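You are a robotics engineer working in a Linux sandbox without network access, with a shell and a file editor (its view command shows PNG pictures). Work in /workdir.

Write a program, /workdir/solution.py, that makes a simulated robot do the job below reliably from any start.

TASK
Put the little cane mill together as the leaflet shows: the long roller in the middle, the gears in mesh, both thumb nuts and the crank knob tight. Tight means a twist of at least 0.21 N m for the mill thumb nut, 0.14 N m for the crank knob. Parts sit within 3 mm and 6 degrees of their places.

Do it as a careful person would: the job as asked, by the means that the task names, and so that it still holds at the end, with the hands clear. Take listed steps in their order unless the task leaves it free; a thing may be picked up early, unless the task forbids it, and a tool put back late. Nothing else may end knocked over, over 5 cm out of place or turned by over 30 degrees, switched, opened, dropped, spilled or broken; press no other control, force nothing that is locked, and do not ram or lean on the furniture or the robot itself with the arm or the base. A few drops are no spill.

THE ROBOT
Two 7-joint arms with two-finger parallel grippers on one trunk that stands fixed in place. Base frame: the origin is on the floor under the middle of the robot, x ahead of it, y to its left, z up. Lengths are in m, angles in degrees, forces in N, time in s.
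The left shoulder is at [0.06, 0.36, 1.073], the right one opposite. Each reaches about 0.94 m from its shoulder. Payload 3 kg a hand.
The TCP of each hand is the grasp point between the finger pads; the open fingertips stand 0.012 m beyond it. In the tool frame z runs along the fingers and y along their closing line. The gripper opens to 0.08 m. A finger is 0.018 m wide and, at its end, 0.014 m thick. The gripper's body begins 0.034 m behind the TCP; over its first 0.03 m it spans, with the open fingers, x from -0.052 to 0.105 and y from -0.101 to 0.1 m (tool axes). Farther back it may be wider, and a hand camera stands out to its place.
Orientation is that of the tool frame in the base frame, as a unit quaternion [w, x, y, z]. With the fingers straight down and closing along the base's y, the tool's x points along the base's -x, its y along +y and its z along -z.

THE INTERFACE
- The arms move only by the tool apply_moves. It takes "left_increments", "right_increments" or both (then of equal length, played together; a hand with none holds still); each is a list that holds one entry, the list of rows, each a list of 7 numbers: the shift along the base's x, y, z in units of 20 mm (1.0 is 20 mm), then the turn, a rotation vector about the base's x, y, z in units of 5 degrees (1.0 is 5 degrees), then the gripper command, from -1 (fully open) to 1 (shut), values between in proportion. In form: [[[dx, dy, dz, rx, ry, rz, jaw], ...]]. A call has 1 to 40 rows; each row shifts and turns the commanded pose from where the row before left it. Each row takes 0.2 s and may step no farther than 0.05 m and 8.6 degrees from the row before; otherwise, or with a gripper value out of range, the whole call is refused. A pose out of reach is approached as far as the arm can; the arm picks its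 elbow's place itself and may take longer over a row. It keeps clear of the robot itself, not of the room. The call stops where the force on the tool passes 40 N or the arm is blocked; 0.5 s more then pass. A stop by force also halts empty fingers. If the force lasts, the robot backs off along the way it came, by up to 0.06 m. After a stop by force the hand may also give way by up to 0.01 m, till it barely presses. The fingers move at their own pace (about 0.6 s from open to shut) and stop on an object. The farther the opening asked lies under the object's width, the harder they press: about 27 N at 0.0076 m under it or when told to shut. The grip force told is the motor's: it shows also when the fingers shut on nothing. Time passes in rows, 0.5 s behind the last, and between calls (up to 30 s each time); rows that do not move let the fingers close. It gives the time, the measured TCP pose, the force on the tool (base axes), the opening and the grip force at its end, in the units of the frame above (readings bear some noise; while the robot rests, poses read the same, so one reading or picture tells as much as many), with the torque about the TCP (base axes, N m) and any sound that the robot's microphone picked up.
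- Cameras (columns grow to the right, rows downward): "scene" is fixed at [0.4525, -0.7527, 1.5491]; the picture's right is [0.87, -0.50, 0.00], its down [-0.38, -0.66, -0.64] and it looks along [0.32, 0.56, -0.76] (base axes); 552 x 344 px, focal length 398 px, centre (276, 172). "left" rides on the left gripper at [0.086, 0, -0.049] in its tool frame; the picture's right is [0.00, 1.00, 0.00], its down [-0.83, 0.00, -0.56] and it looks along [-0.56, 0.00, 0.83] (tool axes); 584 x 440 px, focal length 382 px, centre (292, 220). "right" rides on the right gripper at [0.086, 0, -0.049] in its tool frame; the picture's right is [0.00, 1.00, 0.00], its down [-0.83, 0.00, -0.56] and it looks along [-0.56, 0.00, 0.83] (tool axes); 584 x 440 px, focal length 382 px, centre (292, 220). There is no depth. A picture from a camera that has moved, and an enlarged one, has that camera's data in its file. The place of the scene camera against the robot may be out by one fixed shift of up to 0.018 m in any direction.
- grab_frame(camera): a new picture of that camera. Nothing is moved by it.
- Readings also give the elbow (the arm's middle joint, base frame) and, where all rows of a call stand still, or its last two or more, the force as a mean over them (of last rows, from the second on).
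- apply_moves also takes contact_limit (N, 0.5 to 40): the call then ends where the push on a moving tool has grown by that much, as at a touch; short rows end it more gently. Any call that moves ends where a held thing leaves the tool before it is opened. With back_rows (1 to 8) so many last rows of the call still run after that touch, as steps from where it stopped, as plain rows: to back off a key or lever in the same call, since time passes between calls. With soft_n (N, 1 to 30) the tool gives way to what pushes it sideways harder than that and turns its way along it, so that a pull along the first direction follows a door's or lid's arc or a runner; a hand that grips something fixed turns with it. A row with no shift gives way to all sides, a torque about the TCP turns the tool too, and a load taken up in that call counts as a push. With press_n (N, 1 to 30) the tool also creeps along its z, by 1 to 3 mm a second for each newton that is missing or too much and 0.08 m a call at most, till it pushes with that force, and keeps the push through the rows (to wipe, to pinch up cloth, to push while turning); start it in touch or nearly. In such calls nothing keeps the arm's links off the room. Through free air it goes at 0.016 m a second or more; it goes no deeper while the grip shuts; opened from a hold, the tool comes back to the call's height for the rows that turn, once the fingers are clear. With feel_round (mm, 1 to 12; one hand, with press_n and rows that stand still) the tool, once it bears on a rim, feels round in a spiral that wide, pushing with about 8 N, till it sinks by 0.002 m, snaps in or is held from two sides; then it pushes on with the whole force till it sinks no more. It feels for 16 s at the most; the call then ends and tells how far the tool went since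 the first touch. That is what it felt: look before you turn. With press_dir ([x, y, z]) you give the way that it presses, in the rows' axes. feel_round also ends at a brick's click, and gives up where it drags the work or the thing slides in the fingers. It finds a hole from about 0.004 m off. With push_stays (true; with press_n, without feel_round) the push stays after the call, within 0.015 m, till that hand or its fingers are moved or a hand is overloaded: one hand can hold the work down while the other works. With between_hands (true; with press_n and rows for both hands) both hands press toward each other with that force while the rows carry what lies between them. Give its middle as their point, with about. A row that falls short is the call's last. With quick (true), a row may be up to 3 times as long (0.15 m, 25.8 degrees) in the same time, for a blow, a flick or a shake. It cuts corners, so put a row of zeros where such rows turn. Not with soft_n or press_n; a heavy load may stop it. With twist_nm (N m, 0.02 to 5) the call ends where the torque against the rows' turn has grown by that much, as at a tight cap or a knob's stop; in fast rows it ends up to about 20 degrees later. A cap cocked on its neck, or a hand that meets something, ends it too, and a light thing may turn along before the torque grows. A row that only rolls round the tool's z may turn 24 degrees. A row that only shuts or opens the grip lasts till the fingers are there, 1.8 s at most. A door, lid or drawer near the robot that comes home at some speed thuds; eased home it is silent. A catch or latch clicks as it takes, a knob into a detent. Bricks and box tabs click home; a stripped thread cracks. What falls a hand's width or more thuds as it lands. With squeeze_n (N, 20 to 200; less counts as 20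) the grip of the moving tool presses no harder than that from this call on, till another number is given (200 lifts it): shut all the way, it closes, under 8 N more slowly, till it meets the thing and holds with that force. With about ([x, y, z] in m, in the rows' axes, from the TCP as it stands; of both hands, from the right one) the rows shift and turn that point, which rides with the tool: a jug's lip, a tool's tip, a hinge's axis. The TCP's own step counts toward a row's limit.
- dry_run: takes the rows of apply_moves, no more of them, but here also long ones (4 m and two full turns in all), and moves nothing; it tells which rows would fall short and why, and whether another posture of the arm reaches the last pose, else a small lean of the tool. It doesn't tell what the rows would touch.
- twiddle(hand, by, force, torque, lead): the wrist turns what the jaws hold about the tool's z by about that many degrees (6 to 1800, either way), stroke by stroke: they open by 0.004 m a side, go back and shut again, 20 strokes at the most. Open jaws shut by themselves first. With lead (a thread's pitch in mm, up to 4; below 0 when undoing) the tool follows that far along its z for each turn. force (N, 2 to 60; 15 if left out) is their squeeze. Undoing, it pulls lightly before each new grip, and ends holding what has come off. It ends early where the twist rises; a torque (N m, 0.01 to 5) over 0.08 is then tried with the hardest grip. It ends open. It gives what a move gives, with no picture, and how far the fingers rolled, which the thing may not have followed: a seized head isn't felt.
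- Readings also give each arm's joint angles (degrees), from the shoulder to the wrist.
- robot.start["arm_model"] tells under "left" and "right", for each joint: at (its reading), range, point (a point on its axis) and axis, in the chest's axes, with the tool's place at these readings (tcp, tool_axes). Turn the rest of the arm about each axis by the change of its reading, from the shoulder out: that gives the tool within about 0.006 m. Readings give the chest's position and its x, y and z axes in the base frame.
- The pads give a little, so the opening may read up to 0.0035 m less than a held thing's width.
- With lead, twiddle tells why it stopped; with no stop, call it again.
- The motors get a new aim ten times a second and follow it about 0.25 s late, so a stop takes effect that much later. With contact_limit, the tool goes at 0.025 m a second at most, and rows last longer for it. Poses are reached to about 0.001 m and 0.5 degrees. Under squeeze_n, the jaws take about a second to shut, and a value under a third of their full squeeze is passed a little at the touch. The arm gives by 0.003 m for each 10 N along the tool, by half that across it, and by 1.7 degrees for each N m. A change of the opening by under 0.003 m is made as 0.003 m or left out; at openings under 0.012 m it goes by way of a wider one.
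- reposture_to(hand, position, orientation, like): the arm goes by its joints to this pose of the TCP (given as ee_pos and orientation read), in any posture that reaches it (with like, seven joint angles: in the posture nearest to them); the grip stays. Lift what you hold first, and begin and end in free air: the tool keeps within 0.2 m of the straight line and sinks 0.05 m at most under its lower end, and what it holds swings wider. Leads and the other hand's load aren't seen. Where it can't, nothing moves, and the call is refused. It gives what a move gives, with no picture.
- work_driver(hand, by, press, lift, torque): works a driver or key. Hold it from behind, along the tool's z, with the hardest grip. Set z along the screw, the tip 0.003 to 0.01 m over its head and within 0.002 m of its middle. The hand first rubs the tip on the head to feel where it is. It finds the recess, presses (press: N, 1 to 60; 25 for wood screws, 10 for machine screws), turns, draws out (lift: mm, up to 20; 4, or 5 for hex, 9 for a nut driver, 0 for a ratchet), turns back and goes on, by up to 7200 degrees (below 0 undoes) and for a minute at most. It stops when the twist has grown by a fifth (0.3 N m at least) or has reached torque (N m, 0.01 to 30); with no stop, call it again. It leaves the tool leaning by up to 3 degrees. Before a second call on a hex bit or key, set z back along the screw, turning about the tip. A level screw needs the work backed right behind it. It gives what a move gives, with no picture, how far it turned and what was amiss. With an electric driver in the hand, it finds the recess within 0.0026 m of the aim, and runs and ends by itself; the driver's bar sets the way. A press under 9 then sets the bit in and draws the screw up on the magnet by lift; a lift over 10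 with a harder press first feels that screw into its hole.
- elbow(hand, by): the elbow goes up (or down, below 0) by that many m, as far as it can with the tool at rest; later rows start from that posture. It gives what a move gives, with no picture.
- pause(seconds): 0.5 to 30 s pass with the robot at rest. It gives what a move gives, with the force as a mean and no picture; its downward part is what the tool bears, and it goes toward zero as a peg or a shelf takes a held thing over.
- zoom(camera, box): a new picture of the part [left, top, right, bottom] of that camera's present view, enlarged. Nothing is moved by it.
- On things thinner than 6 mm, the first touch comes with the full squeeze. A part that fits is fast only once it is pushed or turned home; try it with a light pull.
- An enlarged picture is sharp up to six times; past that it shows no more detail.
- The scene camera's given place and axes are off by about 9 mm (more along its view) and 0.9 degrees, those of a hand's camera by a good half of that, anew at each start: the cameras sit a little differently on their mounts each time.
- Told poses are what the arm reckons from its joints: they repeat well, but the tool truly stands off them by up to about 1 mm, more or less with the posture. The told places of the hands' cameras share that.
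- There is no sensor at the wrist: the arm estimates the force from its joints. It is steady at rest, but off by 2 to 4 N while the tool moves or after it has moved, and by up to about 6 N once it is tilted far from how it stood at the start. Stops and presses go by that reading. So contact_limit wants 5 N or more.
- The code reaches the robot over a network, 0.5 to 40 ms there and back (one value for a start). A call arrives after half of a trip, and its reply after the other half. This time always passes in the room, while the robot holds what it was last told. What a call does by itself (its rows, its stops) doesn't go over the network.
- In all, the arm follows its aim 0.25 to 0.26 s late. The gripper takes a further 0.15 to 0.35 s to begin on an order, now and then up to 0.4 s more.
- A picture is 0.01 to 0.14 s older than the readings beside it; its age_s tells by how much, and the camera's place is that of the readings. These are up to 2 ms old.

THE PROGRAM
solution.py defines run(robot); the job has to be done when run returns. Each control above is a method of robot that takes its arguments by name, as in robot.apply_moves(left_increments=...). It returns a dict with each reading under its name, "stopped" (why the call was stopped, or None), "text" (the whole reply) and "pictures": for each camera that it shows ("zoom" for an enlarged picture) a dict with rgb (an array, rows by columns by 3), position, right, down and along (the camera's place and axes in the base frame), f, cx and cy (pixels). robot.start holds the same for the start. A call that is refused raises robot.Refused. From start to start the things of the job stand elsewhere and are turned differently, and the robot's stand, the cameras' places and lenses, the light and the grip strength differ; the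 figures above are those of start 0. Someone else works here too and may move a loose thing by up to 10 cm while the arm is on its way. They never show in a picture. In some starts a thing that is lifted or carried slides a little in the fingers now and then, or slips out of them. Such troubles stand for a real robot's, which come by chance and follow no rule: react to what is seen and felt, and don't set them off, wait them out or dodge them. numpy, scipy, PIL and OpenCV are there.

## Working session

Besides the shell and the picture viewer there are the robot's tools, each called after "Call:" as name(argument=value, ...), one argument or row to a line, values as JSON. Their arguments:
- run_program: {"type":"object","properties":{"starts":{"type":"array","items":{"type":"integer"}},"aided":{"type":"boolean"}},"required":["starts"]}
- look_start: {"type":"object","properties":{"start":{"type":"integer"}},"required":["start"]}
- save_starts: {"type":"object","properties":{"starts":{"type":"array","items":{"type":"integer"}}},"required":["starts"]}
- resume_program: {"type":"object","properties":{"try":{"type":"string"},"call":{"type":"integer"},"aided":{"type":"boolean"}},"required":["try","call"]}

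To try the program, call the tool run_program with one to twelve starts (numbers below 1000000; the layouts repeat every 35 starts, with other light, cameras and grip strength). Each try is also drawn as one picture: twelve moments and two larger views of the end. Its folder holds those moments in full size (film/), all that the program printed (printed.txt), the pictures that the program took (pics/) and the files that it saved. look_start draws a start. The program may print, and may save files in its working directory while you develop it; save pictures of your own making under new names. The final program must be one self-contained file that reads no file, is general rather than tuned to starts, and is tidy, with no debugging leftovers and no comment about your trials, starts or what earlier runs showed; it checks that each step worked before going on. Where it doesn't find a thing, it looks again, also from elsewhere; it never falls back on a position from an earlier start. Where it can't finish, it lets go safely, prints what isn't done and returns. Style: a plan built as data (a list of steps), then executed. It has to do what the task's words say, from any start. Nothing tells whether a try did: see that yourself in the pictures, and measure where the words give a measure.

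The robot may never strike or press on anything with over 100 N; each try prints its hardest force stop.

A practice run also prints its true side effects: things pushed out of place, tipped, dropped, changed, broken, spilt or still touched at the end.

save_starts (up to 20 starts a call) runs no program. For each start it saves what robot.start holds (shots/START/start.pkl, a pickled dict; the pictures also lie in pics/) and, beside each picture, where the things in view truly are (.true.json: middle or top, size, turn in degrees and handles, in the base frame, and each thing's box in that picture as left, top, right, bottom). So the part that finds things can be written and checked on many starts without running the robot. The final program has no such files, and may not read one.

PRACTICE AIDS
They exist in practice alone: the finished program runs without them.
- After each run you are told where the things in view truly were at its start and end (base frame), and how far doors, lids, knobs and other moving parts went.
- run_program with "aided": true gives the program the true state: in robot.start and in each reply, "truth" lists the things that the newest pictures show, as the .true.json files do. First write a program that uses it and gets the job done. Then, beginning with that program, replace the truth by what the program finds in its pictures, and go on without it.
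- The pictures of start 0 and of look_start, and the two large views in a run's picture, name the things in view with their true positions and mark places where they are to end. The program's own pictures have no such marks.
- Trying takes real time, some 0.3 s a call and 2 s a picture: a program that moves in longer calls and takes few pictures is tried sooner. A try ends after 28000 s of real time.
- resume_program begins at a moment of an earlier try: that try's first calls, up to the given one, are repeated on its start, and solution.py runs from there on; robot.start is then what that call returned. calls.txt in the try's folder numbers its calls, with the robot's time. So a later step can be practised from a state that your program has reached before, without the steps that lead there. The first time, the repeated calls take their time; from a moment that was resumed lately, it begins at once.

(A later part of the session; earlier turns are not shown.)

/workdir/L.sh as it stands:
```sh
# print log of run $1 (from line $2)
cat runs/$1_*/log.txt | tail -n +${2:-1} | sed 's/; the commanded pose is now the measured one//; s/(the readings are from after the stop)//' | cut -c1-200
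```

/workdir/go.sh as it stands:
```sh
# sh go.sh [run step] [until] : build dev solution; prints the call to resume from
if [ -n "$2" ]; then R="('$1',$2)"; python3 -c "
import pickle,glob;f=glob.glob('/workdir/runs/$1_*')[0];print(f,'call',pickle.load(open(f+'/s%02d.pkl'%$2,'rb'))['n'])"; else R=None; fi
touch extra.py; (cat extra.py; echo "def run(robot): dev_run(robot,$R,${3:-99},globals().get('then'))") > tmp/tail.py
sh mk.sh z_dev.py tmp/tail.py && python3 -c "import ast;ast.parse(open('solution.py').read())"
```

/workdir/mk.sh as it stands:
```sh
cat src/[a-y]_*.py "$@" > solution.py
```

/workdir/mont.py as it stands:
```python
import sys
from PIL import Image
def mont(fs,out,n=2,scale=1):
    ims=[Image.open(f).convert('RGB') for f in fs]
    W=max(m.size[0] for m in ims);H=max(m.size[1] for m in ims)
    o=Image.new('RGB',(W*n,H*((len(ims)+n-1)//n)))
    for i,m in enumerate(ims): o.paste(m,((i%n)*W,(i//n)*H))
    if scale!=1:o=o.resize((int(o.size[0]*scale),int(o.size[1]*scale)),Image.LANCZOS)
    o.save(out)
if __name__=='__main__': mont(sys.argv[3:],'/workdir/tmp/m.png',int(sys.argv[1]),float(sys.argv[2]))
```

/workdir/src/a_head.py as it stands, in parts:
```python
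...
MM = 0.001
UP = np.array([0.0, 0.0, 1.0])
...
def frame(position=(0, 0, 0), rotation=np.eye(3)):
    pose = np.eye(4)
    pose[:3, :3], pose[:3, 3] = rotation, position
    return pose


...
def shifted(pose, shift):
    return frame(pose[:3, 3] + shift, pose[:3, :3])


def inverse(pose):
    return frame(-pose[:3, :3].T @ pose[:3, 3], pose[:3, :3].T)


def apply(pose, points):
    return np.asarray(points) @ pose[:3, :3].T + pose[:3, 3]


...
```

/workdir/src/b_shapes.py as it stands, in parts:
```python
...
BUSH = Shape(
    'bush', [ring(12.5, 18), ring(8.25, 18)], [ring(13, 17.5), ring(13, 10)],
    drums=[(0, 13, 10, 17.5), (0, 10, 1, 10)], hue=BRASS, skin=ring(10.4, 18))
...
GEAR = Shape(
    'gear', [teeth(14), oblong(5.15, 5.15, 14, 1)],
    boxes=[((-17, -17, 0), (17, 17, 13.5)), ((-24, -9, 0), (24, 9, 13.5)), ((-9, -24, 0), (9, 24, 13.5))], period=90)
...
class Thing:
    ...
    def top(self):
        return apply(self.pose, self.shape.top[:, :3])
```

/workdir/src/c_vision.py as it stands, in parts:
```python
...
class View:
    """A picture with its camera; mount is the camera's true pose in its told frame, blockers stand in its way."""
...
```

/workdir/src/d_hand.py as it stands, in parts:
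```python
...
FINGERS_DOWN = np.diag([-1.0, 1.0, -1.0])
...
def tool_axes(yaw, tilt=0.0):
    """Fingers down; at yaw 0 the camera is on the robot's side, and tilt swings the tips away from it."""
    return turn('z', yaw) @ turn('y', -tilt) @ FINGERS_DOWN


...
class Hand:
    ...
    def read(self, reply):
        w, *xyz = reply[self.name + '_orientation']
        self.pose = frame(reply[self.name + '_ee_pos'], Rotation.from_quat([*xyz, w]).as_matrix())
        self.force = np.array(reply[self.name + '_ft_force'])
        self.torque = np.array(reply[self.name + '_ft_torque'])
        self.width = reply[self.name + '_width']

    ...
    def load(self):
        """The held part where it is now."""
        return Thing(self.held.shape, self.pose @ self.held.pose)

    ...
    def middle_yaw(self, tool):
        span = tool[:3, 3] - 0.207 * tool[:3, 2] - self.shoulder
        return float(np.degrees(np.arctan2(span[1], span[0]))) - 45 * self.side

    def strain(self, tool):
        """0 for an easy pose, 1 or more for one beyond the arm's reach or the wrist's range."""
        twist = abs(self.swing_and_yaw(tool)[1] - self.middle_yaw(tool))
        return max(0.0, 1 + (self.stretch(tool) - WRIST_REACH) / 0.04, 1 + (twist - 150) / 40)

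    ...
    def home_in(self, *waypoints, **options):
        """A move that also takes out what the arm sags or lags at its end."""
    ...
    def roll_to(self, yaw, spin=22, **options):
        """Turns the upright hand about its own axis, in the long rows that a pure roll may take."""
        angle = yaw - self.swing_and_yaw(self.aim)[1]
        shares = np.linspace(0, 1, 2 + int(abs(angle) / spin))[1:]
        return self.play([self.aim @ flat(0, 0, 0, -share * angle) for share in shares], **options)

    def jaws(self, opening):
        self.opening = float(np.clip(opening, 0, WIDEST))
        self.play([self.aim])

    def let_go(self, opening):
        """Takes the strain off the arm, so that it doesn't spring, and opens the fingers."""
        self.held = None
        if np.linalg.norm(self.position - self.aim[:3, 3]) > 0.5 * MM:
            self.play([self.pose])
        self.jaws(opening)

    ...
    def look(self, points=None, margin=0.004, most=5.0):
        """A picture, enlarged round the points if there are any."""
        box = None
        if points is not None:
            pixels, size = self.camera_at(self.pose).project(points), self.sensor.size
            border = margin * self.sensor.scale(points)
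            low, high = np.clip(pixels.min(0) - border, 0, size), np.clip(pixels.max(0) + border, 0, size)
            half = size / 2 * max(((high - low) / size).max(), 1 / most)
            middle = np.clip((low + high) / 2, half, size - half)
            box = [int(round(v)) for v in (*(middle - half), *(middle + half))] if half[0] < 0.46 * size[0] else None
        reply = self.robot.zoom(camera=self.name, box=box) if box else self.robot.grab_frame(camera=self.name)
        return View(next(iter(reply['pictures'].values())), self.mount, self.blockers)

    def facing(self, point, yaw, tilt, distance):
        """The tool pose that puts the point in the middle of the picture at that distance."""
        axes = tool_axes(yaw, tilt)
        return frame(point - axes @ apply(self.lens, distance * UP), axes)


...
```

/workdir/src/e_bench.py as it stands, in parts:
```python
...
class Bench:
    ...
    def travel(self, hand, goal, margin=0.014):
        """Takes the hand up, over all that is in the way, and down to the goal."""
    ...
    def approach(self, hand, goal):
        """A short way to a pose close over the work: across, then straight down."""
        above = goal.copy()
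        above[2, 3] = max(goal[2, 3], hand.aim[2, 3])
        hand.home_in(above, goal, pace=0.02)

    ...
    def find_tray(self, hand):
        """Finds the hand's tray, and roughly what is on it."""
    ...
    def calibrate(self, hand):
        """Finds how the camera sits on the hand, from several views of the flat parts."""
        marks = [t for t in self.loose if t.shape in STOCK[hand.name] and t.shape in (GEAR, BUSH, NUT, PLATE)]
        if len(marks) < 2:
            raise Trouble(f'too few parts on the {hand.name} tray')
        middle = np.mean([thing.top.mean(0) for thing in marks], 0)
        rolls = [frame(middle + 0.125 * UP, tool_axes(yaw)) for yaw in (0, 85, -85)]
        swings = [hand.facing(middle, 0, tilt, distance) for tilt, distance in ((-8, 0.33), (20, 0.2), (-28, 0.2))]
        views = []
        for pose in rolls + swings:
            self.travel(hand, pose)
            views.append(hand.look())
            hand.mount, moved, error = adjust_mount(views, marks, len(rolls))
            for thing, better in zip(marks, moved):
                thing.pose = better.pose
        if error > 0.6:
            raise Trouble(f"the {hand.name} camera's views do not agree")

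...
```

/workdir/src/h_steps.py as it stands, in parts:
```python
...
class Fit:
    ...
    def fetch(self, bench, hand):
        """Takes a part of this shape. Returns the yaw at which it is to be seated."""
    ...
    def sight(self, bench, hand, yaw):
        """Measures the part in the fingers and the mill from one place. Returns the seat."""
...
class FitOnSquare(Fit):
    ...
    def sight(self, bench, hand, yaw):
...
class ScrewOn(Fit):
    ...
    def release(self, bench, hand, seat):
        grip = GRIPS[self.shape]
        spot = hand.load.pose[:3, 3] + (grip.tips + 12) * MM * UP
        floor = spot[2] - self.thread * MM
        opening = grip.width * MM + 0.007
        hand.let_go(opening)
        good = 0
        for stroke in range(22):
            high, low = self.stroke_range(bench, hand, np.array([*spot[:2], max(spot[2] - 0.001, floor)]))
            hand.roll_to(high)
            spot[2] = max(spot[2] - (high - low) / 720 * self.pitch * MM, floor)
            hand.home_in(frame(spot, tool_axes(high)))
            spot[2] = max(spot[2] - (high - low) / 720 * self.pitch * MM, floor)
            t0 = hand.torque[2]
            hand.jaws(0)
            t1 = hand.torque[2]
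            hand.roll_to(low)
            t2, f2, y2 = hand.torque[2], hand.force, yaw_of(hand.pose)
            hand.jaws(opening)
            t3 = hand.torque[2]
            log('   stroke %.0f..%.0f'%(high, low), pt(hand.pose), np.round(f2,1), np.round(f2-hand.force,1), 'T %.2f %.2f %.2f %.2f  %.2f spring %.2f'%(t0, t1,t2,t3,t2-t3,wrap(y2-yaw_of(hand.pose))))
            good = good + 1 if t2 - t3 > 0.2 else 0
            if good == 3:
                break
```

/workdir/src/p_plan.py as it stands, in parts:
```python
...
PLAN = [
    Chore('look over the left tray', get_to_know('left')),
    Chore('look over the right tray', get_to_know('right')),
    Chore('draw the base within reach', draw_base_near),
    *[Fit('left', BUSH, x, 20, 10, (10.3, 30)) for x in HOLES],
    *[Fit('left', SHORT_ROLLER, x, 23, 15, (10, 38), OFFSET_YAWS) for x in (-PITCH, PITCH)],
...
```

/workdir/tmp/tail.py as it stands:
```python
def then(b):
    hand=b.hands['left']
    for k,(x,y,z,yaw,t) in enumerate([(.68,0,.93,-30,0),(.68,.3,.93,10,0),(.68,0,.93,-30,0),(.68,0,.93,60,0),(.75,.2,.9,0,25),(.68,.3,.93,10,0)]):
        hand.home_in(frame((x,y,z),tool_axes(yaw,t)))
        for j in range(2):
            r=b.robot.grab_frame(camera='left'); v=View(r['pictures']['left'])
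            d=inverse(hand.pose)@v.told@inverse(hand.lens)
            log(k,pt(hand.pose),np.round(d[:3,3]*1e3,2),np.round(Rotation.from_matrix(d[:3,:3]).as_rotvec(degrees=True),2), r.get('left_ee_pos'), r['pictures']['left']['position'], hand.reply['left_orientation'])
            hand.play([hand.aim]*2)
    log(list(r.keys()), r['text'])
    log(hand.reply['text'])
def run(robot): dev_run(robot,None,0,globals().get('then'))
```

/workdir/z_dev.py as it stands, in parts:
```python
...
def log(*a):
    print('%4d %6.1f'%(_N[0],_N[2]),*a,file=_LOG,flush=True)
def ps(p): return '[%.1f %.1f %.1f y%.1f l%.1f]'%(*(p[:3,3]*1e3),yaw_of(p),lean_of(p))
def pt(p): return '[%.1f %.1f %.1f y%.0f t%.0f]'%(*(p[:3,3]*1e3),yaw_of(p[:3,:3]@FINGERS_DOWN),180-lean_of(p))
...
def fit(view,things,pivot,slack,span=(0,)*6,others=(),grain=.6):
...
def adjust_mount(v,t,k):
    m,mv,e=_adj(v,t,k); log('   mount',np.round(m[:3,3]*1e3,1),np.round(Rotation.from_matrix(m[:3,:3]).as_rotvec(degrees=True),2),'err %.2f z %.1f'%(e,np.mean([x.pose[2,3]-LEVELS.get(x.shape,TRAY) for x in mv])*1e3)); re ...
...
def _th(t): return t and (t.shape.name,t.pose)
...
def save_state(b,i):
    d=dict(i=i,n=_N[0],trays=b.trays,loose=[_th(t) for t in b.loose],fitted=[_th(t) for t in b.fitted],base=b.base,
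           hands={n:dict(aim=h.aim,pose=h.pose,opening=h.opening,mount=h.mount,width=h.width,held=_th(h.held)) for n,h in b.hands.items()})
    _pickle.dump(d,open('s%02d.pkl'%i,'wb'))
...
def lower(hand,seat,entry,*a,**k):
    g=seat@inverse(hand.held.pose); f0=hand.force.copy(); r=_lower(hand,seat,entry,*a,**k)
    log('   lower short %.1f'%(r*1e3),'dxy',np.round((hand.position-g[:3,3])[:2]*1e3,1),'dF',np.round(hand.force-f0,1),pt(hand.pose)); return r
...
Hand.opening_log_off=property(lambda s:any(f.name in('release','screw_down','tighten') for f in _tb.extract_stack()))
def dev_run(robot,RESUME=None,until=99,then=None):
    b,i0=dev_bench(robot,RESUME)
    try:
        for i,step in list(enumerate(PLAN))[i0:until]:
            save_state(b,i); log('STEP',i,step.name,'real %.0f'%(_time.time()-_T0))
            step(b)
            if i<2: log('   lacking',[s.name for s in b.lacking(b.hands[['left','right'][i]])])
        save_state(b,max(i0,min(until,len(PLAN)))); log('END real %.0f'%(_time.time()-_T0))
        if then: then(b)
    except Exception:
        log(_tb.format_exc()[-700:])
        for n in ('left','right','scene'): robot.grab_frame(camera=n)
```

```bash
cd /workdir && cat runs/023_start3/log.txt | cut -c1-260
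```

```text
   0    0.0 END real 0
   4    4.2 0 [679.5 -0.3 930.4 y-30 t0] [-0.66  0.55  0.36] [0.01 0.05 0.03] None [0.6047 0.0408 0.9789] [0.003, 0.258, 0.966, 0.002]
   6    5.1 0 [679.6 -0.2 930.5 y-30 t0] [-0.65  0.53  0.37] [-0.02 -0.05  0.04] None [0.6048 0.0409 0.979 ] [0.002, 0.258, 0.966, 0.002]
  11    9.9 1 [680.7 300.1 929.1 y10 t0] [ 0.31  0.12 -0.15] [-0.11  0.08  0.01] None [0.5963 0.284  0.9788] [-0.001, -0.085, 0.996, -0.004]
  13   10.8 1 [680.3 300.0 929.2 y10 t1] [ 0.27  0.25 -0.07] [-0.1  -0.06 -0.  ] None [0.5959 0.284  0.9788] [-0.002, -0.085, 0.996, -0.004]
  18   15.6 2 [679.8 0.8 930.6 y-30 t0] [-0.87  0.55  0.27] [0.03 0.01 0.04] None [0.6054 0.0423 0.9791] [0.002, 0.258, 0.966, -0.003]
  20   16.5 2 [679.8 0.8 930.5 y-30 t0] [-0.84  0.56  0.22] [0.03 0.05 0.04] None [0.6054 0.0423 0.9791] [0.002, 0.258, 0.966, -0.003]
  25   22.1 3 [679.6 -0.7 930.4 y60 t0] [1.11 1.06 0.25] [-0.04  0.04  0.02] None [ 0.6369 -0.0765  0.9792] [0.002, -0.501, 0.866, -0.001]
  27   23.0 3 [679.6 -0.6 930.3 y60 t0] [1.13 1.07 0.19] [-0.02 -0.03  0.03] None [ 0.6369 -0.0764  0.9792] [0.001, -0.501, 0.866, -0.001]
  32   28.0 4 [749.9 199.6 899.7 y0 t25] [0.1  0.55 0.5 ] [-0.03 -0.02  0.04] None [0.6515 0.1978 0.9078] [0.215, -0.002, 0.977, 0.0]
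  34   28.9 4 [749.9 199.5 899.8 y0 t25] [0.1  0.63 0.51] [-0.03 -0.02  0.04] None [0.6515 0.1978 0.9079] [0.215, -0.002, 0.977, 0.0]
  39   32.9 5 [679.7 299.8 930.0 y10 t0] [0.51 0.61 0.  ] [-0.07  0.07 -0.08] None [0.5953 0.2831 0.9797] [-0.002, -0.09, 0.996, -0.003]
  41   33.8 5 [679.7 300.0 929.8 y10 t0] [ 0.43  0.6  -0.07] [-0.08 -0.02  0.03] None [0.5954 0.2833 0.9796] [-0.003, -0.091, 0.996, -0.003]
  42   34.8 ['stopped', 'text', 'taken', 'pictures'] taken
  42   34.8 t: 34.8
left_ee_pos: [0.6797, 0.3, 0.9298]
left_orientation: [-0.003, -0.091, 0.996, -0.003]
left_ft_force: [-0.5, -1.1, 0.7]
left_mean force: [-0.43, -1.14, 0.7]
left_ft_torque: [-0.11, 0.06, -0.02]
left_width: 0.0799
left_finger_force: 0.1
left_joint angles: [0.6, 22.3, 5.2, 110.0, -2.2, 48.1, 17.3]
left_elbow: [0.2562, 0.3511, 1.3339]
right_ee_pos: [0.5686, -0.2049, 1.0032]
right_orientation: [0.0, 0.0, 1.0, 0.0]
right_ft_force: [-2.5, 0.9, 0.6]
right_mean force: [-2.47, 0.97, 0.64]
right_ft_torque: [-0.18, -0.39, -0.21]
right_width: 0.0799
right_finger_force: 0.0
right_joint angles: [12.2, 1.9, 4.8, 126.9, -0.2, 51.3, 17.1]
right_elbow: [0.149, -0.334, 1.3859]
left joints allow a turn about the tool's z of: [260.0, -110.0]
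chest position: [0.0002, -0.0, 1.0732]
chest axes: [[1.0, 0.0, 0.0], [0.0, 1.0, 0.0], [0.0, 0.0, 1.0]]
```

```bash
cd /workdir && cat > extra.py <<'E'
def then(b):
    hand=b.hands['left']; b.find_tray(hand)
    marks=[t for t in b.loose if t.shape in (GEAR,BUSH)]; mid=np.mean([t.top.mean(0) for t in marks],0); out=[]
    poses=[frame(mid+0.125*UP,tool_axes(y)) for y in (0,45,85,-45,-85)]
    poses+=[frame(mid+[dx,dy,dz],tool_axes(y)) for dx,dy,dz,y in ((0.03,0.06,.125,0),(0.03,-.06,.125,0),(-.05,0,.125,0),(0,0,.2,0),(0,-.08,.16,40),(0,.08,.16,-40))]
    poses+=[hand.facing(mid,0,t,d) for t,d in ((-8,.33),(20,.2),(-18,.2))]
    for p in poses:
        b.travel(hand,p); r=b.robot.grab_frame(camera='left'); out.append((hand.pose.copy(),dict(r['pictures']['left']),hand.reply['left_joint angles']))
    _pickle.dump((out,hand.lens,[_th(t) for t in marks]),open('cal.pkl','wb'))
E
sh go.sh "" "" 0
```

```text
(no output)
```

Call:
run_program(
  starts=[3,14],
)

```text
start 3: the program ran to its end; ended at 54 s after 57 calls; force stops 0; side effects: none; picture: runs/024_start3/film.png
truly, at the start (base frame, m): cane mill base middle [0.771, -0.033, 0.799], turned -145.0 degrees; mill bush middle [0.781, 0.329, 0.743], turned -89.0 degrees; mill bush middle [0.721, 0.329, 0.743], turned -89.0 degrees; short mill roller middle [0.861, 0.33, 0.797], turned -89.0 degrees; mill gear middle [0.651, 0.328, 0.741], turned -89.0 degrees; mill bush middle [0.81, 0.214, 0.743], turned 42.0 degrees; mill bush middle [0.715, 0.257, 0.743], turned -56.0 degrees; long mill roller middle [0.863, 0.16, 0.81], turned -89.0 degrees; mill gear middle [0.652, 0.243, 0.741], turned -89.0 degrees; mill bush middle [0.783, 0.159, 0.743], turned -89.0 degrees; mill bush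 middle [0.723, 0.159, 0.743], turned -89.0 degrees; short mill roller middle [0.862, 0.245, 0.797], turned -89.0 degrees; mill gear middle [0.653, 0.158, 0.741], turned -89.0 degrees; mill spacer middle [0.874, -0.358, 0.78], turned -87.0 degrees; mill spacer middle [0.878, -0.418, 0.78], turned -87.0 degrees; mill top plate middle [0.745, -0.32, 0.747], turned -87.0 degrees
truly, at the end (base frame, m): cane mill base middle [0.771, -0.033, 0.799], turned -145.0 degrees; mill bush middle [0.781, 0.329, 0.743], turned -89.0 degrees; mill bush middle [0.721, 0.329, 0.743], turned -89.0 degrees; short mill roller middle [0.861, 0.33, 0.797], turned -89.0 degrees; mill gear middle [0.651, 0.328, 0.741], turned -89.0 degrees; mill bush middle [0.81, 0.214, 0.743], turned 42.0 degrees; mill bush middle [0.715, 0.257, 0.743], turned -56.0 degrees; long mill roller middle [0.863, 0.16, 0.81], turned -89.0 degrees; mill gear middle [0.652, 0.243, 0.741], turned -89.0 degrees; mill bush middle [0.783, 0.159, 0.743], turned -89.0 degrees; mill bush middle [0.723, 0.159, 0.743], turned -89.0 degrees; short mill roller middle [0.862, 0.245, 0.797], turned -89.0 degrees; mill gear middle [0.653, 0.158, 0.741], turned -89.0 degrees; mill spacer middle [0.874, -0.358, 0.78], turned -87.0 degrees; mill spacer middle [0.878, -0.418, 0.78], turned -87.0 degrees; mill top plate middle [0.745, -0.32, 0.747], turned -87.0 degrees

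start 14: the program ran to its end; ended at 59 s after 63 calls; force stops 0; side effects: none; picture: runs/024_start14/film.png
truly, at the start (base frame, m): cane mill base middle [0.828, -0.125, 0.799], turned 171.0 degrees; mill bush middle [0.797, 0.285, 0.743], turned -97.0 degrees; mill bush middle [0.737, 0.292, 0.743], turned -97.0 degrees; short mill roller middle [0.877, 0.276, 0.797], turned -97.0 degrees; mill gear middle [0.668, 0.3, 0.741], turned -97.0 degrees; mill bush middle [0.765, 0.229, 0.743], turned -141.0 degrees; mill bush middle [0.712, 0.169, 0.743], turned -128.0 degrees; long mill roller middle [0.857, 0.107, 0.81], turned -97.0 degrees; mill gear middle [0.658, 0.215, 0.741], turned -97.0 degrees; mill bush middle [0.765, 0.13, 0.743], turned -142.0 degrees; mill bush middle [0.718, 0.123, 0.743], turned -97.0 degrees; short mill roller middle [0.867, 0.191, 0.797], turned -97.0 degrees; mill gear middle [0.648, 0.131, 0.741], turned -97.0 degrees; mill spacer middle [0.868, -0.424, 0.78], turned -91.0 degrees; mill spacer middle [0.867, -0.484, 0.78], turned -91.0 degrees; mill top plate middle [0.742, -0.377, 0.747], turned -91.0 degrees
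truly, at the end (base frame, m): cane mill base middle [0.828, -0.125, 0.799], turned 171.0 degrees; mill bush middle [0.797, 0.285, 0.743], turned -97.0 degrees; mill bush middle [0.737, 0.292, 0.743], turned -97.0 degrees; short mill roller middle [0.877, 0.276, 0.797], turned -97.0 degrees; mill gear middle [0.668, 0.3, 0.741], turned -97.0 degrees; mill bush middle [0.765, 0.229, 0.743], turned -141.0 degrees; mill bush middle [0.712, 0.169, 0.743], turned -128.0 degrees; long mill roller middle [0.857, 0.107, 0.81], turned -97.0 degrees; mill gear middle [0.658, 0.215, 0.741], turned -97.0 degrees; mill bush middle [0.765, 0.13, 0.743], turned -142.0 degrees; mill bush middle [0.718, 0.123, 0.743], turned -97.0 degrees; short mill roller middle [0.867, 0.191, 0.797], turned -97.0 degrees; mill gear middle [0.648, 0.131, 0.741], turned -97.0 degrees; mill spacer middle [0.868, -0.424, 0.78], turned -91.0 degrees; mill spacer middle [0.867, -0.484, 0.78], turned -91.0 degrees; mill top plate middle [0.742, -0.377, 0.747], turned -91.0 degrees
```

```bash
cd /workdir && cat > t.py <<'E'
from dbg import *
SH={s.name:s for s in (GEAR,BUSH)}
for st in (3,14):
  out,lens,marks=pickle.load(open(f'runs/024_start{st}/cal.pkl','rb'))
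  for mode in ('told','rigid'):
    things=[Thing(SH[n],p.copy()) for n,p in marks]; views=[View(o[1]) for o in out]
    if mode=='rigid':
        for v,o in zip(views,out): v.told=frame((o[0]@lens)[:3,3],v.told[:3,:3]); v.pose=v.told
    for k in (3,5,len(views),len(views)):
        m,things,e=adjust_mount(views[:k],things,99)
        for v in views: v.pose=v.told@m
    print(st,mode,'mount',np.round(m[:3,3]*1e3,1),np.round(Rotation.from_matrix(m[:3,:3]).as_rotvec(degrees=True),2),'err %.3f'%e,'z %.1f'%np.mean([t.pose[2,3]*1e3 for t in things]))
    D=[]
    for v in views:
        piv=frame(np.mean([t.pose[:3,3] for t in things],0)); mo,s=fit(v,things,piv,(3,3,3,.05,.05,.05),(0,)*6)
        D.append((inverse(piv)@mo@piv)[:3,3]*1e3)
    print('  resid rms',np.std(D,0)); 
    if mode=='told': print(np.c_[D,[ (v.told[:3,3]-(o[0]@lens)[:3,3])*1e3 for v,o in zip(views,out)]])
E
python3 t.py
```

```text
3 told mount [-1.8  2.6  2.1] [ 0.09 -0.83 -0.11] err 0.270 z 734.2
  resid rms [0.12 0.13 0.13]
[[ 0.05 -0.06  0.11 -0.11  0.47 -0.03]
 [-0.04  0.07 -0.07 -1.31 -0.1  -0.23]
 [ 0.18  0.05  0.21 -1.54 -1.51 -0.24]
 [ 0.05  0.04  0.02  1.71  0.12 -0.  ]
 [ 0.13 -0.22  0.06  2.16 -1.52 -0.03]
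 [ 0.25 -0.13 -0.15  0.19  0.17 -0.43]
 [-0.11  0.23 -0.15 -0.01  0.27 -0.12]
 [-0.16  0.   -0.12 -0.19  0.19 -0.15]
 [-0.22  0.08  0.05 -0.19  0.21 -0.16]
 [-0.03 -0.05  0.08 -1.24 -0.35 -0.2 ]
 [-0.09  0.22 -0.21  1.05 -0.02 -0.19]
 [ 0.04 -0.14  0.08 -0.11  0.3  -0.1 ]
 [-0.   -0.02  0.1  -0.01  0.27 -0.01]
 [-0.01 -0.09 -0.16 -0.09  0.28 -0.21]]
3 rigid mount [0.2 2.5 2.2] [ 0.13 -0.84 -0.09] err 0.268 z 734.2
  resid rms [0.09 0.16 0.12]
14 told mount [ 2.9  4.  10.6] [0.26 0.01 0.53] err 0.419 z 733.9
  resid rms [0.19 0.13 0.17]
[[ 0.02 -0.04  0.12 -0.1   0.15  0.32]
 [-0.17 -0.21 -0.21 -1.5   1.09 -0.08]
 [-0.01  0.17 -0.04 -2.7   1.7   0.21]
 [ 0.02 -0.05  0.1  -0.08 -1.44  0.14]
 [-0.06 -0.01  0.03 -1.46 -2.67 -0.17]
 [ 0.42 -0.06 -0.18  0.1   0.03 -0.18]
 [ 0.27 -0.16 -0.14  0.1   0.03 -0.17]
 [-0.31  0.05  0.13 -0.1   0.34 -0.07]
 [-0.07  0.11  0.1  -0.1   0.14 -0.17]
 [ 0.15 -0.07  0.05 -1.18  1.31  0.01]
 [-0.02  0.28  0.16 -0.28 -1.28 -0.21]
 [-0.34  0.1   0.47  0.06  0.1  -0.18]
 [-0.11 -0.05  0.15 -0.08  0.34  0.65]
 [-0.01  0.16  0.07 -0.33  0.27 -0.58]]
14 rigid mount [ 3.7  5.6 12.1] [ 0.27 -0.    0.5 ] err 0.417 z 733.6
  resid rms [0.22 0.12 0.19]
```

```bash
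cd /workdir && python3 - <<'E'
s=open('src/d_hand.py').read()
s=s.replace("""        return View(next(iter(reply['pictures'].values())), self.mount, self.blockers)""","""        picture = dict(next(iter(reply['pictures'].values())), position=(self.pose @ self.lens)[:3, 3])
        return View(picture, self.mount, self.blockers)""")
open('src/d_hand.py','w').write(s)
s=open('src/e_bench.py').read()
s=s.replace("(-28, 0.2))]","(-18, 0.2))]").replace("""        for pose in rolls + swings:
""","""        for pose in rolls + [pose for pose in swings if hand.strain(pose) < 0.9]:
""")
open('src/e_bench.py','w').write(s)
s=open('src/h_steps.py').read()
s=s.replace("""            good = good + 1 if t2 - t3 > 0.2 else 0
            if good == 3:
                break
""","""            good = good + 1 if t2 - t3 > 0.05 and spot[2] < floor + 0.001 else 0
            if good == 2:
                break
        for k in range(3):
            hand.roll_to(high - 20)
            hand.home_in(frame(spot, tool_axes(high - 20)))
            hand.jaws(0)
            T = [hand.torque[2]]
            for j in range(4):
                hand.roll_to(high - 20 - 2 * (j + 1), spin=(0.7, 0.3, 2)[k]); T.append(hand.torque[2])
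            hand.jaws(opening); T.append(hand.torque[2])
            log('   slow', np.round(T, 2))
        if self.x > 0:
            r = hand.robot.twiddle(hand=hand.name, by=30, torque=0.25, lead=self.pitch); hand.read(r); hand.aim = hand.pose
            log(r['text'][-400:]); hand.opening = hand.width
""")
open('src/h_steps.py','w').write(s)
s=open('z_dev.py').read()
s=s.replace("def dev_run(","""_gauge=gauge
def gauge(hand):
    _gauge(hand); h=hand.held; log('   in hand',np.round(apply(h.pose,[0,0,h.shape.height])*1e3,1),'w %.1f'%(hand.width*1e3))
def dev_run(""")
open('z_dev.py','w').write(s)
E
cat > extra.py <<'E'
def then(b):
    st=PLAN[21]; hand=b.hands['right']
    yaw=st.fetch(b,hand); seat=st.sight(b,hand,yaw)
    b.approach(hand, shifted(seat @ inverse(hand.held.pose), (st.entry + 6) * MM * UP))
    short=lower(hand,seat,st.entry*MM); log('short',short, ps(hand.load.pose)); save_state(b,30)
    spot=hand.load.pose[:3,3]+0.019*UP
    mid=hand.middle_yaw(frame(spot,FINGERS_DOWN))
    for k in range(3):
        hand.let_go(0.035); hand.roll_to(mid+145); hand.home_in(frame(spot,tool_axes(mid+145)))
        hand.look(); hand.jaws(0); spot[2]-=0.0008
        hand.roll_to(mid-145); log('stroke',pt(hand.pose),np.round(hand.force,1),np.round(hand.torque,2))
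    hand.let_go(0.035); hand.look(); save_state(b,31)
E
sh go.sh "" "" 21
```

```text
(no output)
```

Call:
run_program(
  starts=[0,3,5,7,8,14],
)

```text
start 0: the program ran to its end; ended at 351 s after 281 calls; force stops 0; side effects: none; picture: runs/025_start0/film.png
truly, at the start (base frame, m): cane mill base middle [0.77, -0.136, 0.799], turned -85.0 degrees; mill bush middle [0.771, 0.249, 0.743], turned -90.0 degrees; mill bush middle [0.711, 0.249, 0.743], turned -90.0 degrees; short mill roller middle [0.851, 0.249, 0.797], turned -90.0 degrees; mill gear middle [0.641, 0.249, 0.741], turned -90.0 degrees; mill bush middle [0.718, 0.191, 0.743], turned -30.0 degrees; mill bush middle [0.748, 0.121, 0.743], turned -5.0 degrees; long mill roller middle [0.851, 0.079, 0.81], turned -90.0 degrees; mill gear middle [0.641, 0.164, 0.741], turned -90.0 degrees; mill bush middle [0.771, 0.079, 0.743], turned -90.0 degrees; mill bush middle [0.711, 0.079, 0.743], turned -90.0 degrees; short mill roller middle [0.851, 0.164, 0.797], turned -90.0 degrees; mill gear middle [0.641, 0.079, 0.741], turned -90.0 degrees; mill spacer middle [0.867, -0.465, 0.78], turned -90.0 degrees; mill spacer middle [0.867, -0.525, 0.78], turned -90.0 degrees; mill top plate middle [0.74, -0.42, 0.747], turned -90.0 degrees
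truly, at the end (base frame, m): cane mill base middle [0.666, -0.109, 0.799], turned -129.0 degrees; mill bush middle [0.77, 0.249, 0.743], turned -90.0 degrees; short mill roller middle [0.647, -0.146, 0.813], turned -144.0 degrees; mill bush middle [0.7, -0.081, 0.759], turned 2.0 degrees; long mill roller middle [0.851, 0.079, 0.81], turned -90.0 degrees; mill bush middle [0.771, 0.079, 0.743], turned -90.0 degrees; mill bush middle [0.711, 0.079, 0.743], turned -90.0 degrees; short mill roller middle [0.851, 0.164, 0.797], turned -91.0 degrees; mill gear middle [0.641, 0.079, 0.741], turned -90.0 degrees; mill spacer middle [0.867, -0.465, 0.78], turned -90.0 degrees; mill spacer middle [0.867, -0.525, 0.78], turned -90.0 degrees; mill top plate middle [0.74, -0.42, 0.747], turned -90.0 degrees; mill crank middle [0.807, -0.356, 0.766], turned -90.0 degrees; mill thumb nut middle [0.655, -0.335, 0.741], turned -90.0 degrees; mill thumb nut middle [0.655, -0.42, 0.741], turned -90.0 degrees; crank knob middle [0.655, -0.505, 0.742], turned -90.0 degrees

start 3: the program ran to its end; ended at 244 s after 192 calls; force stops 0; side effects: mill bush is still touched; picture: runs/025_start3/film.png
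truly, at the start (base frame, m): cane mill base middle [0.771, -0.033, 0.799], turned -145.0 degrees; mill bush middle [0.781, 0.329, 0.743], turned -89.0 degrees; mill bush middle [0.721, 0.329, 0.743], turned -89.0 degrees; short mill roller middle [0.861, 0.33, 0.797], turned -89.0 degrees; mill gear middle [0.651, 0.328, 0.741], turned -89.0 degrees; mill bush middle [0.81, 0.214, 0.743], turned 42.0 degrees; mill bush middle [0.715, 0.257, 0.743], turned -56.0 degrees; long mill roller middle [0.863, 0.16, 0.81], turned -89.0 degrees; mill gear middle [0.652, 0.243, 0.741], turned -89.0 degrees; mill bush middle [0.783, 0.159, 0.743], turned -89.0 degrees; mill bush middle [0.723, 0.159, 0.743], turned -89.0 degrees; short mill roller middle [0.862, 0.245, 0.797], turned -89.0 degrees; mill gear middle [0.653, 0.158, 0.741], turned -89.0 degrees; mill spacer middle [0.874, -0.358, 0.78], turned -87.0 degrees; mill spacer middle [0.878, -0.418, 0.78], turned -87.0 degrees; mill top plate middle [0.745, -0.32, 0.747], turned -87.0 degrees
truly, at the end (base frame, m): cane mill base middle [0.677, -0.034, 0.799], turned 172.0 degrees; mill bush middle [0.781, 0.329, 0.743], turned -89.0 degrees; mill bush middle [0.721, 0.329, 0.743], turned -89.0 degrees; short mill roller middle [0.861, 0.33, 0.797], turned -89.0 degrees; mill gear middle [0.651, 0.328, 0.741], turned -89.0 degrees; mill bush middle [0.81, 0.214, 0.743], turned 42.0 degrees; mill bush middle [0.619, -0.057, 0.798], turned -81.0 degrees; long mill roller middle [0.863, 0.16, 0.81], turned -89.0 degrees; mill gear middle [0.652, 0.243, 0.741], turned -89.0 degrees; mill bush middle [0.718, -0.049, 0.759], turned -82.0 degrees; mill bush middle [0.676, -0.043, 0.759], turned -98.0 degrees; short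 mill roller middle [0.862, 0.245, 0.797], turned -89.0 degrees; mill gear middle [0.653, 0.158, 0.741], turned -89.0 degrees; mill spacer middle [0.874, -0.358, 0.78], turned -87.0 degrees; mill spacer middle [0.878, -0.418, 0.78], turned -87.0 degrees; mill top plate middle [0.745, -0.32, 0.747], turned -87.0 degrees

start 5: the program ran to its end; ended at 395 s after 294 calls; force stops 0; side effects: none; picture: runs/025_start5/film.png
truly, at the start (base frame, m): cane mill base middle [0.821, -0.142, 0.799], turned -93.0 degrees; mill bush middle [0.78, 0.235, 0.743], turned -90.0 degrees; mill bush middle [0.72, 0.235, 0.743], turned -90.0 degrees; short mill roller middle [0.86, 0.235, 0.797], turned -90.0 degrees; mill gear middle [0.65, 0.235, 0.741], turned -90.0 degrees; mill bush middle [0.807, 0.163, 0.743], turned 14.0 degrees; mill bush middle [0.727, 0.173, 0.743], turned 33.0 degrees; long mill roller middle [0.86, 0.065, 0.81], turned -90.0 degrees; mill gear middle [0.65, 0.15, 0.741], turned -90.0 degrees; mill bush middle [0.781, 0.086, 0.743], turned -55.0 degrees; mill bush middle [0.72, 0.065, 0.743], turned -90.0 degrees; short mill roller middle [0.86, 0.15, 0.797], turned -90.0 degrees; mill gear middle [0.65, 0.065, 0.741], turned -90.0 degrees; mill spacer middle [0.878, -0.469, 0.78], turned -86.0 degrees; mill spacer middle [0.882, -0.529, 0.78], turned -86.0 degrees; mill top plate middle [0.749, -0.432, 0.747], turned -86.0 degrees
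truly, at the end (base frame, m): cane mill base middle [0.671, -0.115, 0.799], turned -126.0 degrees; short mill roller middle [0.654, -0.153, 0.813], turned -140.0 degrees; mill gear middle [0.65, 0.235, 0.741], turned -90.0 degrees; mill bush middle [0.807, 0.163, 0.743], turned 14.0 degrees; mill bush middle [0.727, 0.173, 0.743], turned 33.0 degrees; long mill roller middle [0.86, 0.065, 0.81], turned -90.0 degrees; mill gear middle [0.65, 0.15, 0.741], turned -90.0 degrees; mill bush middle [0.781, 0.086, 0.743], turned -55.0 degrees; mill gear middle [0.65, 0.065, 0.741], turned -90.0 degrees; mill spacer middle [0.878, -0.469, 0.78], turned -86.0 degrees; mill spacer middle [0.882, -0.529, 0.78], turned -86.0 degrees; mill top plate middle [0.749, -0.432, 0.747], turned -86.0 degrees; mill crank middle [0.812, -0.365, 0.766], turned -86.0 degrees; mill thumb nut middle [0.658, -0.353, 0.741], turned -86.0 degrees; mill thumb nut middle [0.664, -0.437, 0.741], turned -86.0 degrees; crank knob middle [0.669, -0.522, 0.742], turned -86.0 degrees

start 7: the program ran to its end; ended at 324 s after 242 calls; force stops 0; side effects: mill bush is still touched; picture: runs/025_start7/film.png
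truly, at the start (base frame, m): cane mill base middle [0.801, -0.146, 0.799], turned -31.0 degrees; mill bush middle [0.801, 0.241, 0.743], turned -99.0 degrees; mill bush middle [0.742, 0.251, 0.743], turned -99.0 degrees; short mill roller middle [0.88, 0.229, 0.797], turned -99.0 degrees; mill gear middle [0.673, 0.261, 0.741], turned -99.0 degrees; mill bush middle [0.784, 0.136, 0.743], turned -14.0 degrees; mill bush middle [0.777, 0.201, 0.743], turned 117.0 degrees; long mill roller middle [0.854, 0.061, 0.81], turned -99.0 degrees; mill gear middle [0.66, 0.177, 0.741], turned -99.0 degrees; mill bush middle [0.798, 0.082, 0.743], turned -123.0 degrees; mill bush middle [0.716, 0.083, 0.743], turned -99.0 degrees; short mill roller middle [0.867, 0.145, 0.797], turned -99.0 degrees; mill gear middle [0.647, 0.093, 0.741], turned -99.0 degrees; mill spacer middle [0.867, -0.487, 0.78], turned -91.0 degrees; mill spacer middle [0.866, -0.547, 0.78], turned -91.0 degrees; mill top plate middle [0.741, -0.44, 0.747], turned -91.0 degrees
truly, at the end (base frame, m): cane mill base middle [0.67, -0.075, 0.799], turned -5.0 degrees; mill bush middle [0.801, 0.241, 0.743], turned -99.0 degrees; mill bush middle [0.615, -0.085, 0.799], turned -119.0 degrees; short mill roller middle [0.88, 0.229, 0.797], turned -99.0 degrees; mill bush middle [0.784, 0.136, 0.743], turned -14.0 degrees; mill bush middle [0.777, 0.201, 0.743], turned 117.0 degrees; long mill roller middle [0.854, 0.061, 0.81], turned -99.0 degrees; mill bush middle [0.67, -0.067, 0.759], turned -117.0 degrees; mill bush middle [0.713, -0.07, 0.759], turned -78.0 degrees; short mill roller middle [0.867, 0.145, 0.797], turned -99.0 degrees; mill spacer middle [0.867, -0.487, 0.78], turned -91.0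 degrees; mill spacer middle [0.866, -0.547, 0.78], turned -91.0 degrees; mill top plate middle [0.741, -0.44, 0.747], turned -91.0 degrees; mill crank middle [0.809, -0.377, 0.766], turned -91.0 degrees; mill thumb nut middle [0.657, -0.354, 0.741], turned -91.0 degrees; mill thumb nut middle [0.656, -0.439, 0.741], turned -91.0 degrees

start 8: the program ran to its end; ended at 241 s after 189 calls; force stops 0; side effects: mill bush is still touched; picture: runs/025_start8/film.png
truly, at the start (base frame, m): cane mill base middle [0.784, -0.095, 0.799], turned -90.0 degrees; mill bush middle [0.777, 0.281, 0.743], turned -88.0 degrees; mill bush middle [0.717, 0.279, 0.743], turned -88.0 degrees; short mill roller middle [0.857, 0.283, 0.797], turned -88.0 degrees; mill gear middle [0.647, 0.276, 0.741], turned -88.0 degrees; mill bush middle [0.808, 0.199, 0.743], turned -109.0 degrees; mill bush middle [0.771, 0.241, 0.743], turned 2.0 degrees; long mill roller middle [0.862, 0.113, 0.81], turned -88.0 degrees; mill gear middle [0.65, 0.191, 0.741], turned -88.0 degrees; mill bush middle [0.783, 0.111, 0.743], turned -88.0 degrees; mill bush middle [0.723, 0.109, 0.743], turned -88.0 degrees; short mill roller middle [0.86, 0.198, 0.797], turned -88.0 degrees; mill gear middle [0.653, 0.106, 0.741], turned -88.0 degrees; mill spacer middle [0.867, -0.415, 0.78], turned -90.0 degrees; mill spacer middle [0.867, -0.475, 0.78], turned -90.0 degrees; mill top plate middle [0.74, -0.37, 0.747], turned -90.0 degrees
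truly, at the end (base frame, m): cane mill base middle [0.671, -0.092, 0.799], turned -146.0 degrees; mill bush middle [0.777, 0.281, 0.743], turned -88.0 degrees; mill bush middle [0.676, -0.1, 0.768], turned -59.0 degrees; short mill roller middle [0.857, 0.283, 0.797], turned -88.0 degrees; mill gear middle [0.647, 0.276, 0.741], turned -88.0 degrees; mill bush middle [0.808, 0.199, 0.743], turned -109.0 degrees; mill bush middle [0.771, 0.241, 0.743], turned 2.0 degrees; long mill roller middle [0.862, 0.113, 0.81], turned -88.0 degrees; mill gear middle [0.65, 0.191, 0.741], turned -88.0 degrees; mill bush middle [0.783, 0.111, 0.743], turned -88.0 degrees; mill bush middle [0.641, -0.123, 0.759], turned -80.0 degrees; short mill roller middle [0.86, 0.198, 0.797], turned -88.0 degrees; mill gear middle [0.653, 0.106, 0.741], turned -88.0 degrees; mill spacer middle [0.867, -0.416, 0.78], turned -90.0 degrees; mill spacer middle [0.867, -0.476, 0.78], turned -90.0 degrees; mill top plate middle [0.739, -0.371, 0.747], turned -90.0 degrees

start 14: the program ran to its end; ended at 384 s after 296 calls; force stops 0; side effects: none; picture: runs/025_start14/film.png
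truly, at the start (base frame, m): cane mill base middle [0.828, -0.125, 0.799], turned 171.0 degrees; mill bush middle [0.797, 0.285, 0.743], turned -97.0 degrees; mill bush middle [0.737, 0.292, 0.743], turned -97.0 degrees; short mill roller middle [0.877, 0.276, 0.797], turned -97.0 degrees; mill gear middle [0.668, 0.3, 0.741], turned -97.0 degrees; mill bush middle [0.765, 0.229, 0.743], turned -141.0 degrees; mill bush middle [0.712, 0.169, 0.743], turned -128.0 degrees; long mill roller middle [0.857, 0.107, 0.81], turned -97.0 degrees; mill gear middle [0.658, 0.215, 0.741], turned -97.0 degrees; mill bush middle [0.765, 0.13, 0.743], turned -142.0 degrees; mill bush middle [0.718, 0.123, 0.743], turned -97.0 degrees; short mill roller middle [0.867, 0.191, 0.797], turned -97.0 degrees; mill gear middle [0.648, 0.131, 0.741], turned -97.0 degrees; mill spacer middle [0.868, -0.424, 0.78], turned -91.0 degrees; mill spacer middle [0.867, -0.484, 0.78], turned -91.0 degrees; mill top plate middle [0.742, -0.377, 0.747], turned -91.0 degrees
truly, at the end (base frame, m): cane mill base middle [0.684, -0.043, 0.799], turned 141.0 degrees; mill bush middle [0.737, 0.292, 0.743], turned -97.0 degrees; short mill roller middle [0.711, -0.076, 0.813], turned -115.0 degrees; mill gear middle [0.668, 0.3, 0.741], turned -97.0 degrees; mill bush middle [0.712, 0.169, 0.743], turned -128.0 degrees; long mill roller middle [0.68, -0.049, 0.826], turned -130.0 degrees; mill gear middle [0.658, 0.215, 0.741], turned -97.0 degrees; mill bush middle [0.718, 0.123, 0.743], turned -97.0 degrees; short mill roller middle [0.646, -0.023, 0.813], turned -115.0 degrees; mill gear middle [0.648, 0.131, 0.741], turned -97.0 degrees; mill spacer middle [0.756, -0.112, 0.794], turned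 -86.0 degrees; mill spacer middle [0.868, -0.484, 0.78], turned -84.0 degrees; mill top plate middle [0.742, -0.377, 0.747], turned -91.0 degrees; mill crank middle [0.81, -0.315, 0.766], turned -91.0 degrees; mill thumb nut middle [0.659, -0.29, 0.741], turned -91.0 degrees; mill thumb nut middle [0.657, -0.375, 0.741], turned -91.0 degrees
```

```bash
cd /workdir && for s in 0 3 5 7 8 14; do echo == $s; sh L.sh 025_start$s >/dev/null 2>&1; grep -n "STEP" runs/025_start$s/log.txt | tail -1 | cut -d: -f1 | xargs -I{} tail -n +{} runs/025_start$s/log.txt | grep -v '^ *[~^]*$' | grep -v -E '^  File|^    [a-z]' | sed 's/; the commanded pose is now the measured one//' | cut -c1-150; done; grep -h "in hand" runs/025*/log.txt | cut -c13- | head -30
```

```text
== 0
 267  338.3 STEP 7 short roller at +42 mm, 23 mm up real 291
 272  344.5    fit take short roller 0.77 d [-0.2  0.7  0.2] [-0.   0.   0.3] [852.3 164.2 735.3 y-0.2 l0.0]
 277  349.4    grip w 9.6 F 27 [852.9 164.2 857.1 y-0 t18]
 278  350.7    ! apply_moves {} stopped in row 4 (left hand): the held thing left the tool; the commanded p 
 278  350.7 ^^^^^^^^^^^^^^^^^^^^^
<run_path>.Dropped: short roller
== 3
 175  222.5 STEP 5 bush at +42 mm, 20 mm up real 216
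 180  233.2    fit take bush 0.99 d [-0.1 -0.9 -0.2] [ 0. -0. -0.] [714.4 257.8 733.5 y-13.1 l0.0]
 184  237.6    grip w 24.5 F 44 [714.2 257.8 756.4 y-13 t0]
 189  243.8    fit gauge bush 0.39 d [-0.2  0.1  0.3] [-0.1 -0.2 -0. ] [619.4 -56.8 789.3 y-37.4 l0.4]
 189  243.8    fit gauge bush 0.38 d [-0.3  0.1  0.4] [-0.1 -0.2 -0. ] [619.2 -56.7 789.4 y-37.4 l0.4]
 189  243.8 Traceback (most recent call last):
    _gauge(hand); h=hand.held; log('   in hand',np.round(apply(h.pose,[0,0,h.shape.height])*1e3,1),'w %.1f'%(hand.width*1e3))
<run_path>.Trouble: the bush does not sit well in the fingers
== 5
 286  389.4 STEP 8 long roller at +0 mm, 23 mm up real 313
 291  394.4    fit take long roller 0.49 d [-1.   0.1  1.4] [ 0.   0.  -0.5] [862.2 64.7 732.5 y-1.1 l0.0]
 291  394.4 Traceback (most recent call last):
<run_path>.Moved: the long roller is no longer where it was
== 7
 224  300.4 STEP 5 bush at +42 mm, 20 mm up real 258
 229  311.3    fit take bush 0.96 d [ 2.1  1.1 -2.7] [-0.  -0.   0.1] [742.5 250.1 732.9 y-13.7 l0.0]
 234  316.6    grip w 24.9 F 29 [742.3 249.5 756.1 y-14 t0]
 239  323.0    fit gauge bush 0.19 d [ 3.4 -0.2 -2.1] [-0.1 -0.5 -0. ] [618.1 -87.7 786.8 y-34.5 l0.6]
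 239  323.0    fit gauge bush 0.20 d [ 3.2 -0.2 -2. ] [ 0.  -0.1 -0. ] [617.9 -87.5 787.0 y-34.5 l0.3]
 239  323.0 Traceback (most recent call last):
    _gauge(hand); h=hand.held; log('   in hand',np.round(apply(h.pose,[0,0,h.shape.height])*1e3,1),'w %.1f'%(hand.width*1e3))
<run_path>.Trouble: the bush does not sit well in the fingers
== 8
 166  213.3 STEP 4 bush at +0 mm, 20 mm up real 198
 171  224.6    fit take bush 0.98 d [ 0.4 -1.   0.7] [ 0. -0. -0.] [717.6 278.2 733.5 y-10.3 l0.0]
 176  229.4    grip w 24.3 F 40 [717.5 278.5 759.6 y-10 t20]
 181  235.1    fit gauge bush 0.84 d [ 0.2 -0.1  0.2] [ 0. -0.  0.] [668.7 -75.9 775.0 y18.5 l0.2]
 181  235.1    in hand [ 2.4 -0.4  7.6] w 24.3
 182  235.1    fit refit base 0.75 d [1.1 0.3 0.5] [0.  0.5 0.1] [676.8 -99.3 729.9 y33.8 l0.5]
 186  240.7    ! apply_moves {'contact_limit': 9} stopped in row 8 (left hand): the force on the tool changed by as much as w 
 186  240.7    lower short 8.4 dxy [0.3 0.1] dF [-0.2  0.2 -0.1] [676.8 -98.9 784.3 y19 t20]
 186  240.7 Traceback (most recent call last):
<run_path>.Trouble: the bush does not go in
== 14
 283  371.0 STEP 10 spacer at +100 mm, 18 mm up real 295
 288  378.0    fit take spacer 0.78 d [-0.6  0.6  1.6] [ 0.  -0.   3.6] [868.2 -484.3 733.0 y-10.3 l0.0]
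 292  382.2    grip w 19.5 F 27 [868.2 -484.5 826.3 y-10 t20]
 293  383.6    ! apply_moves {} stopped in row 4 (right hand): the held thing left the tool; the commanded  
 293  383.6 ~^^^^^^^^^^^^^^^^^^^^^^^^^^
<run_path>.Dropped: spacer
   in hand [1.3 0.  6. ] w 24.6
   in hand [ 1.5 -0.1  7.1] w 24.6
   in hand [1.1 0.1 6.5] w 24.6
   in hand [ 7.7  0.1 34.2] w 9.6
   in hand [ 2.3 -0.3  7.4] w 24.9
   in hand [ 2.4 -0.   7.3] w 24.6
   in hand [ 0.  -0.1  5.8] w 25.2
   in hand [10.6 -0.2 35.2] w 9.6
   in hand [10.9  0.1 34.6] w 9.6
   in hand [16.9 -0.  34.9] w 9.6
   in hand [ 1.2 -0.2  1.4] w 19.2
   in hand [3.4 0.1 8. ] w 24.1
   in hand [2.5 0.1 6.9] w 24.5
and); h=hand.held; log('   in hand',np.round(apply(h.pose,[0,0,h.shape.height])*1e3,1),'w %.1f'%(hand.width*1e3))
   in hand [ 1.1 -0.3  6.8] w 25.2
   in hand [ 1.6 -0.3  7. ] w 24.8
   in hand [ 0.2 -0.1  6.4] w 24.8
   in hand [11.6 -0.3 34.1] w 9.6
   in hand [14.4 -0.2 33.6] w 9.6
   in hand [ 2.8 -0.1  7.6] w 24.4
   in hand [ 1.9 -0.1  7.9] w 24.4
and); h=hand.held; log('   in hand',np.round(apply(h.pose,[0,0,h.shape.height])*1e3,1),'w %.1f'%(hand.width*1e3))
   in hand [-0.1 -0.3  5.6] w 24.7
   in hand [ 2.4 -0.4  7.6] w 24.3
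```

```bash
cd /workdir && python3 mont.py 3 0.8 runs/025_start3/o0189_*.jpg runs/025_start7/o0239_*.jpg runs/025_start5/o0291_*.jpg runs/025_start8/o0182_*.jpg && cp tmp/m.png tmp/m1.png && python3 mont.py 3 0.8 $(ls runs/025_start0/pics/*_left.png | tail -1) runs/025_start0/o0272*.jpg $(ls runs/025_start14/pics/*_right.png | tail -1) runs/025_start14/o0288*.jpg $(ls runs/025_start8/pics/*_left.png | tail -1) runs/025_start8/o0181_*.jpg
```

```text
(no output)
```

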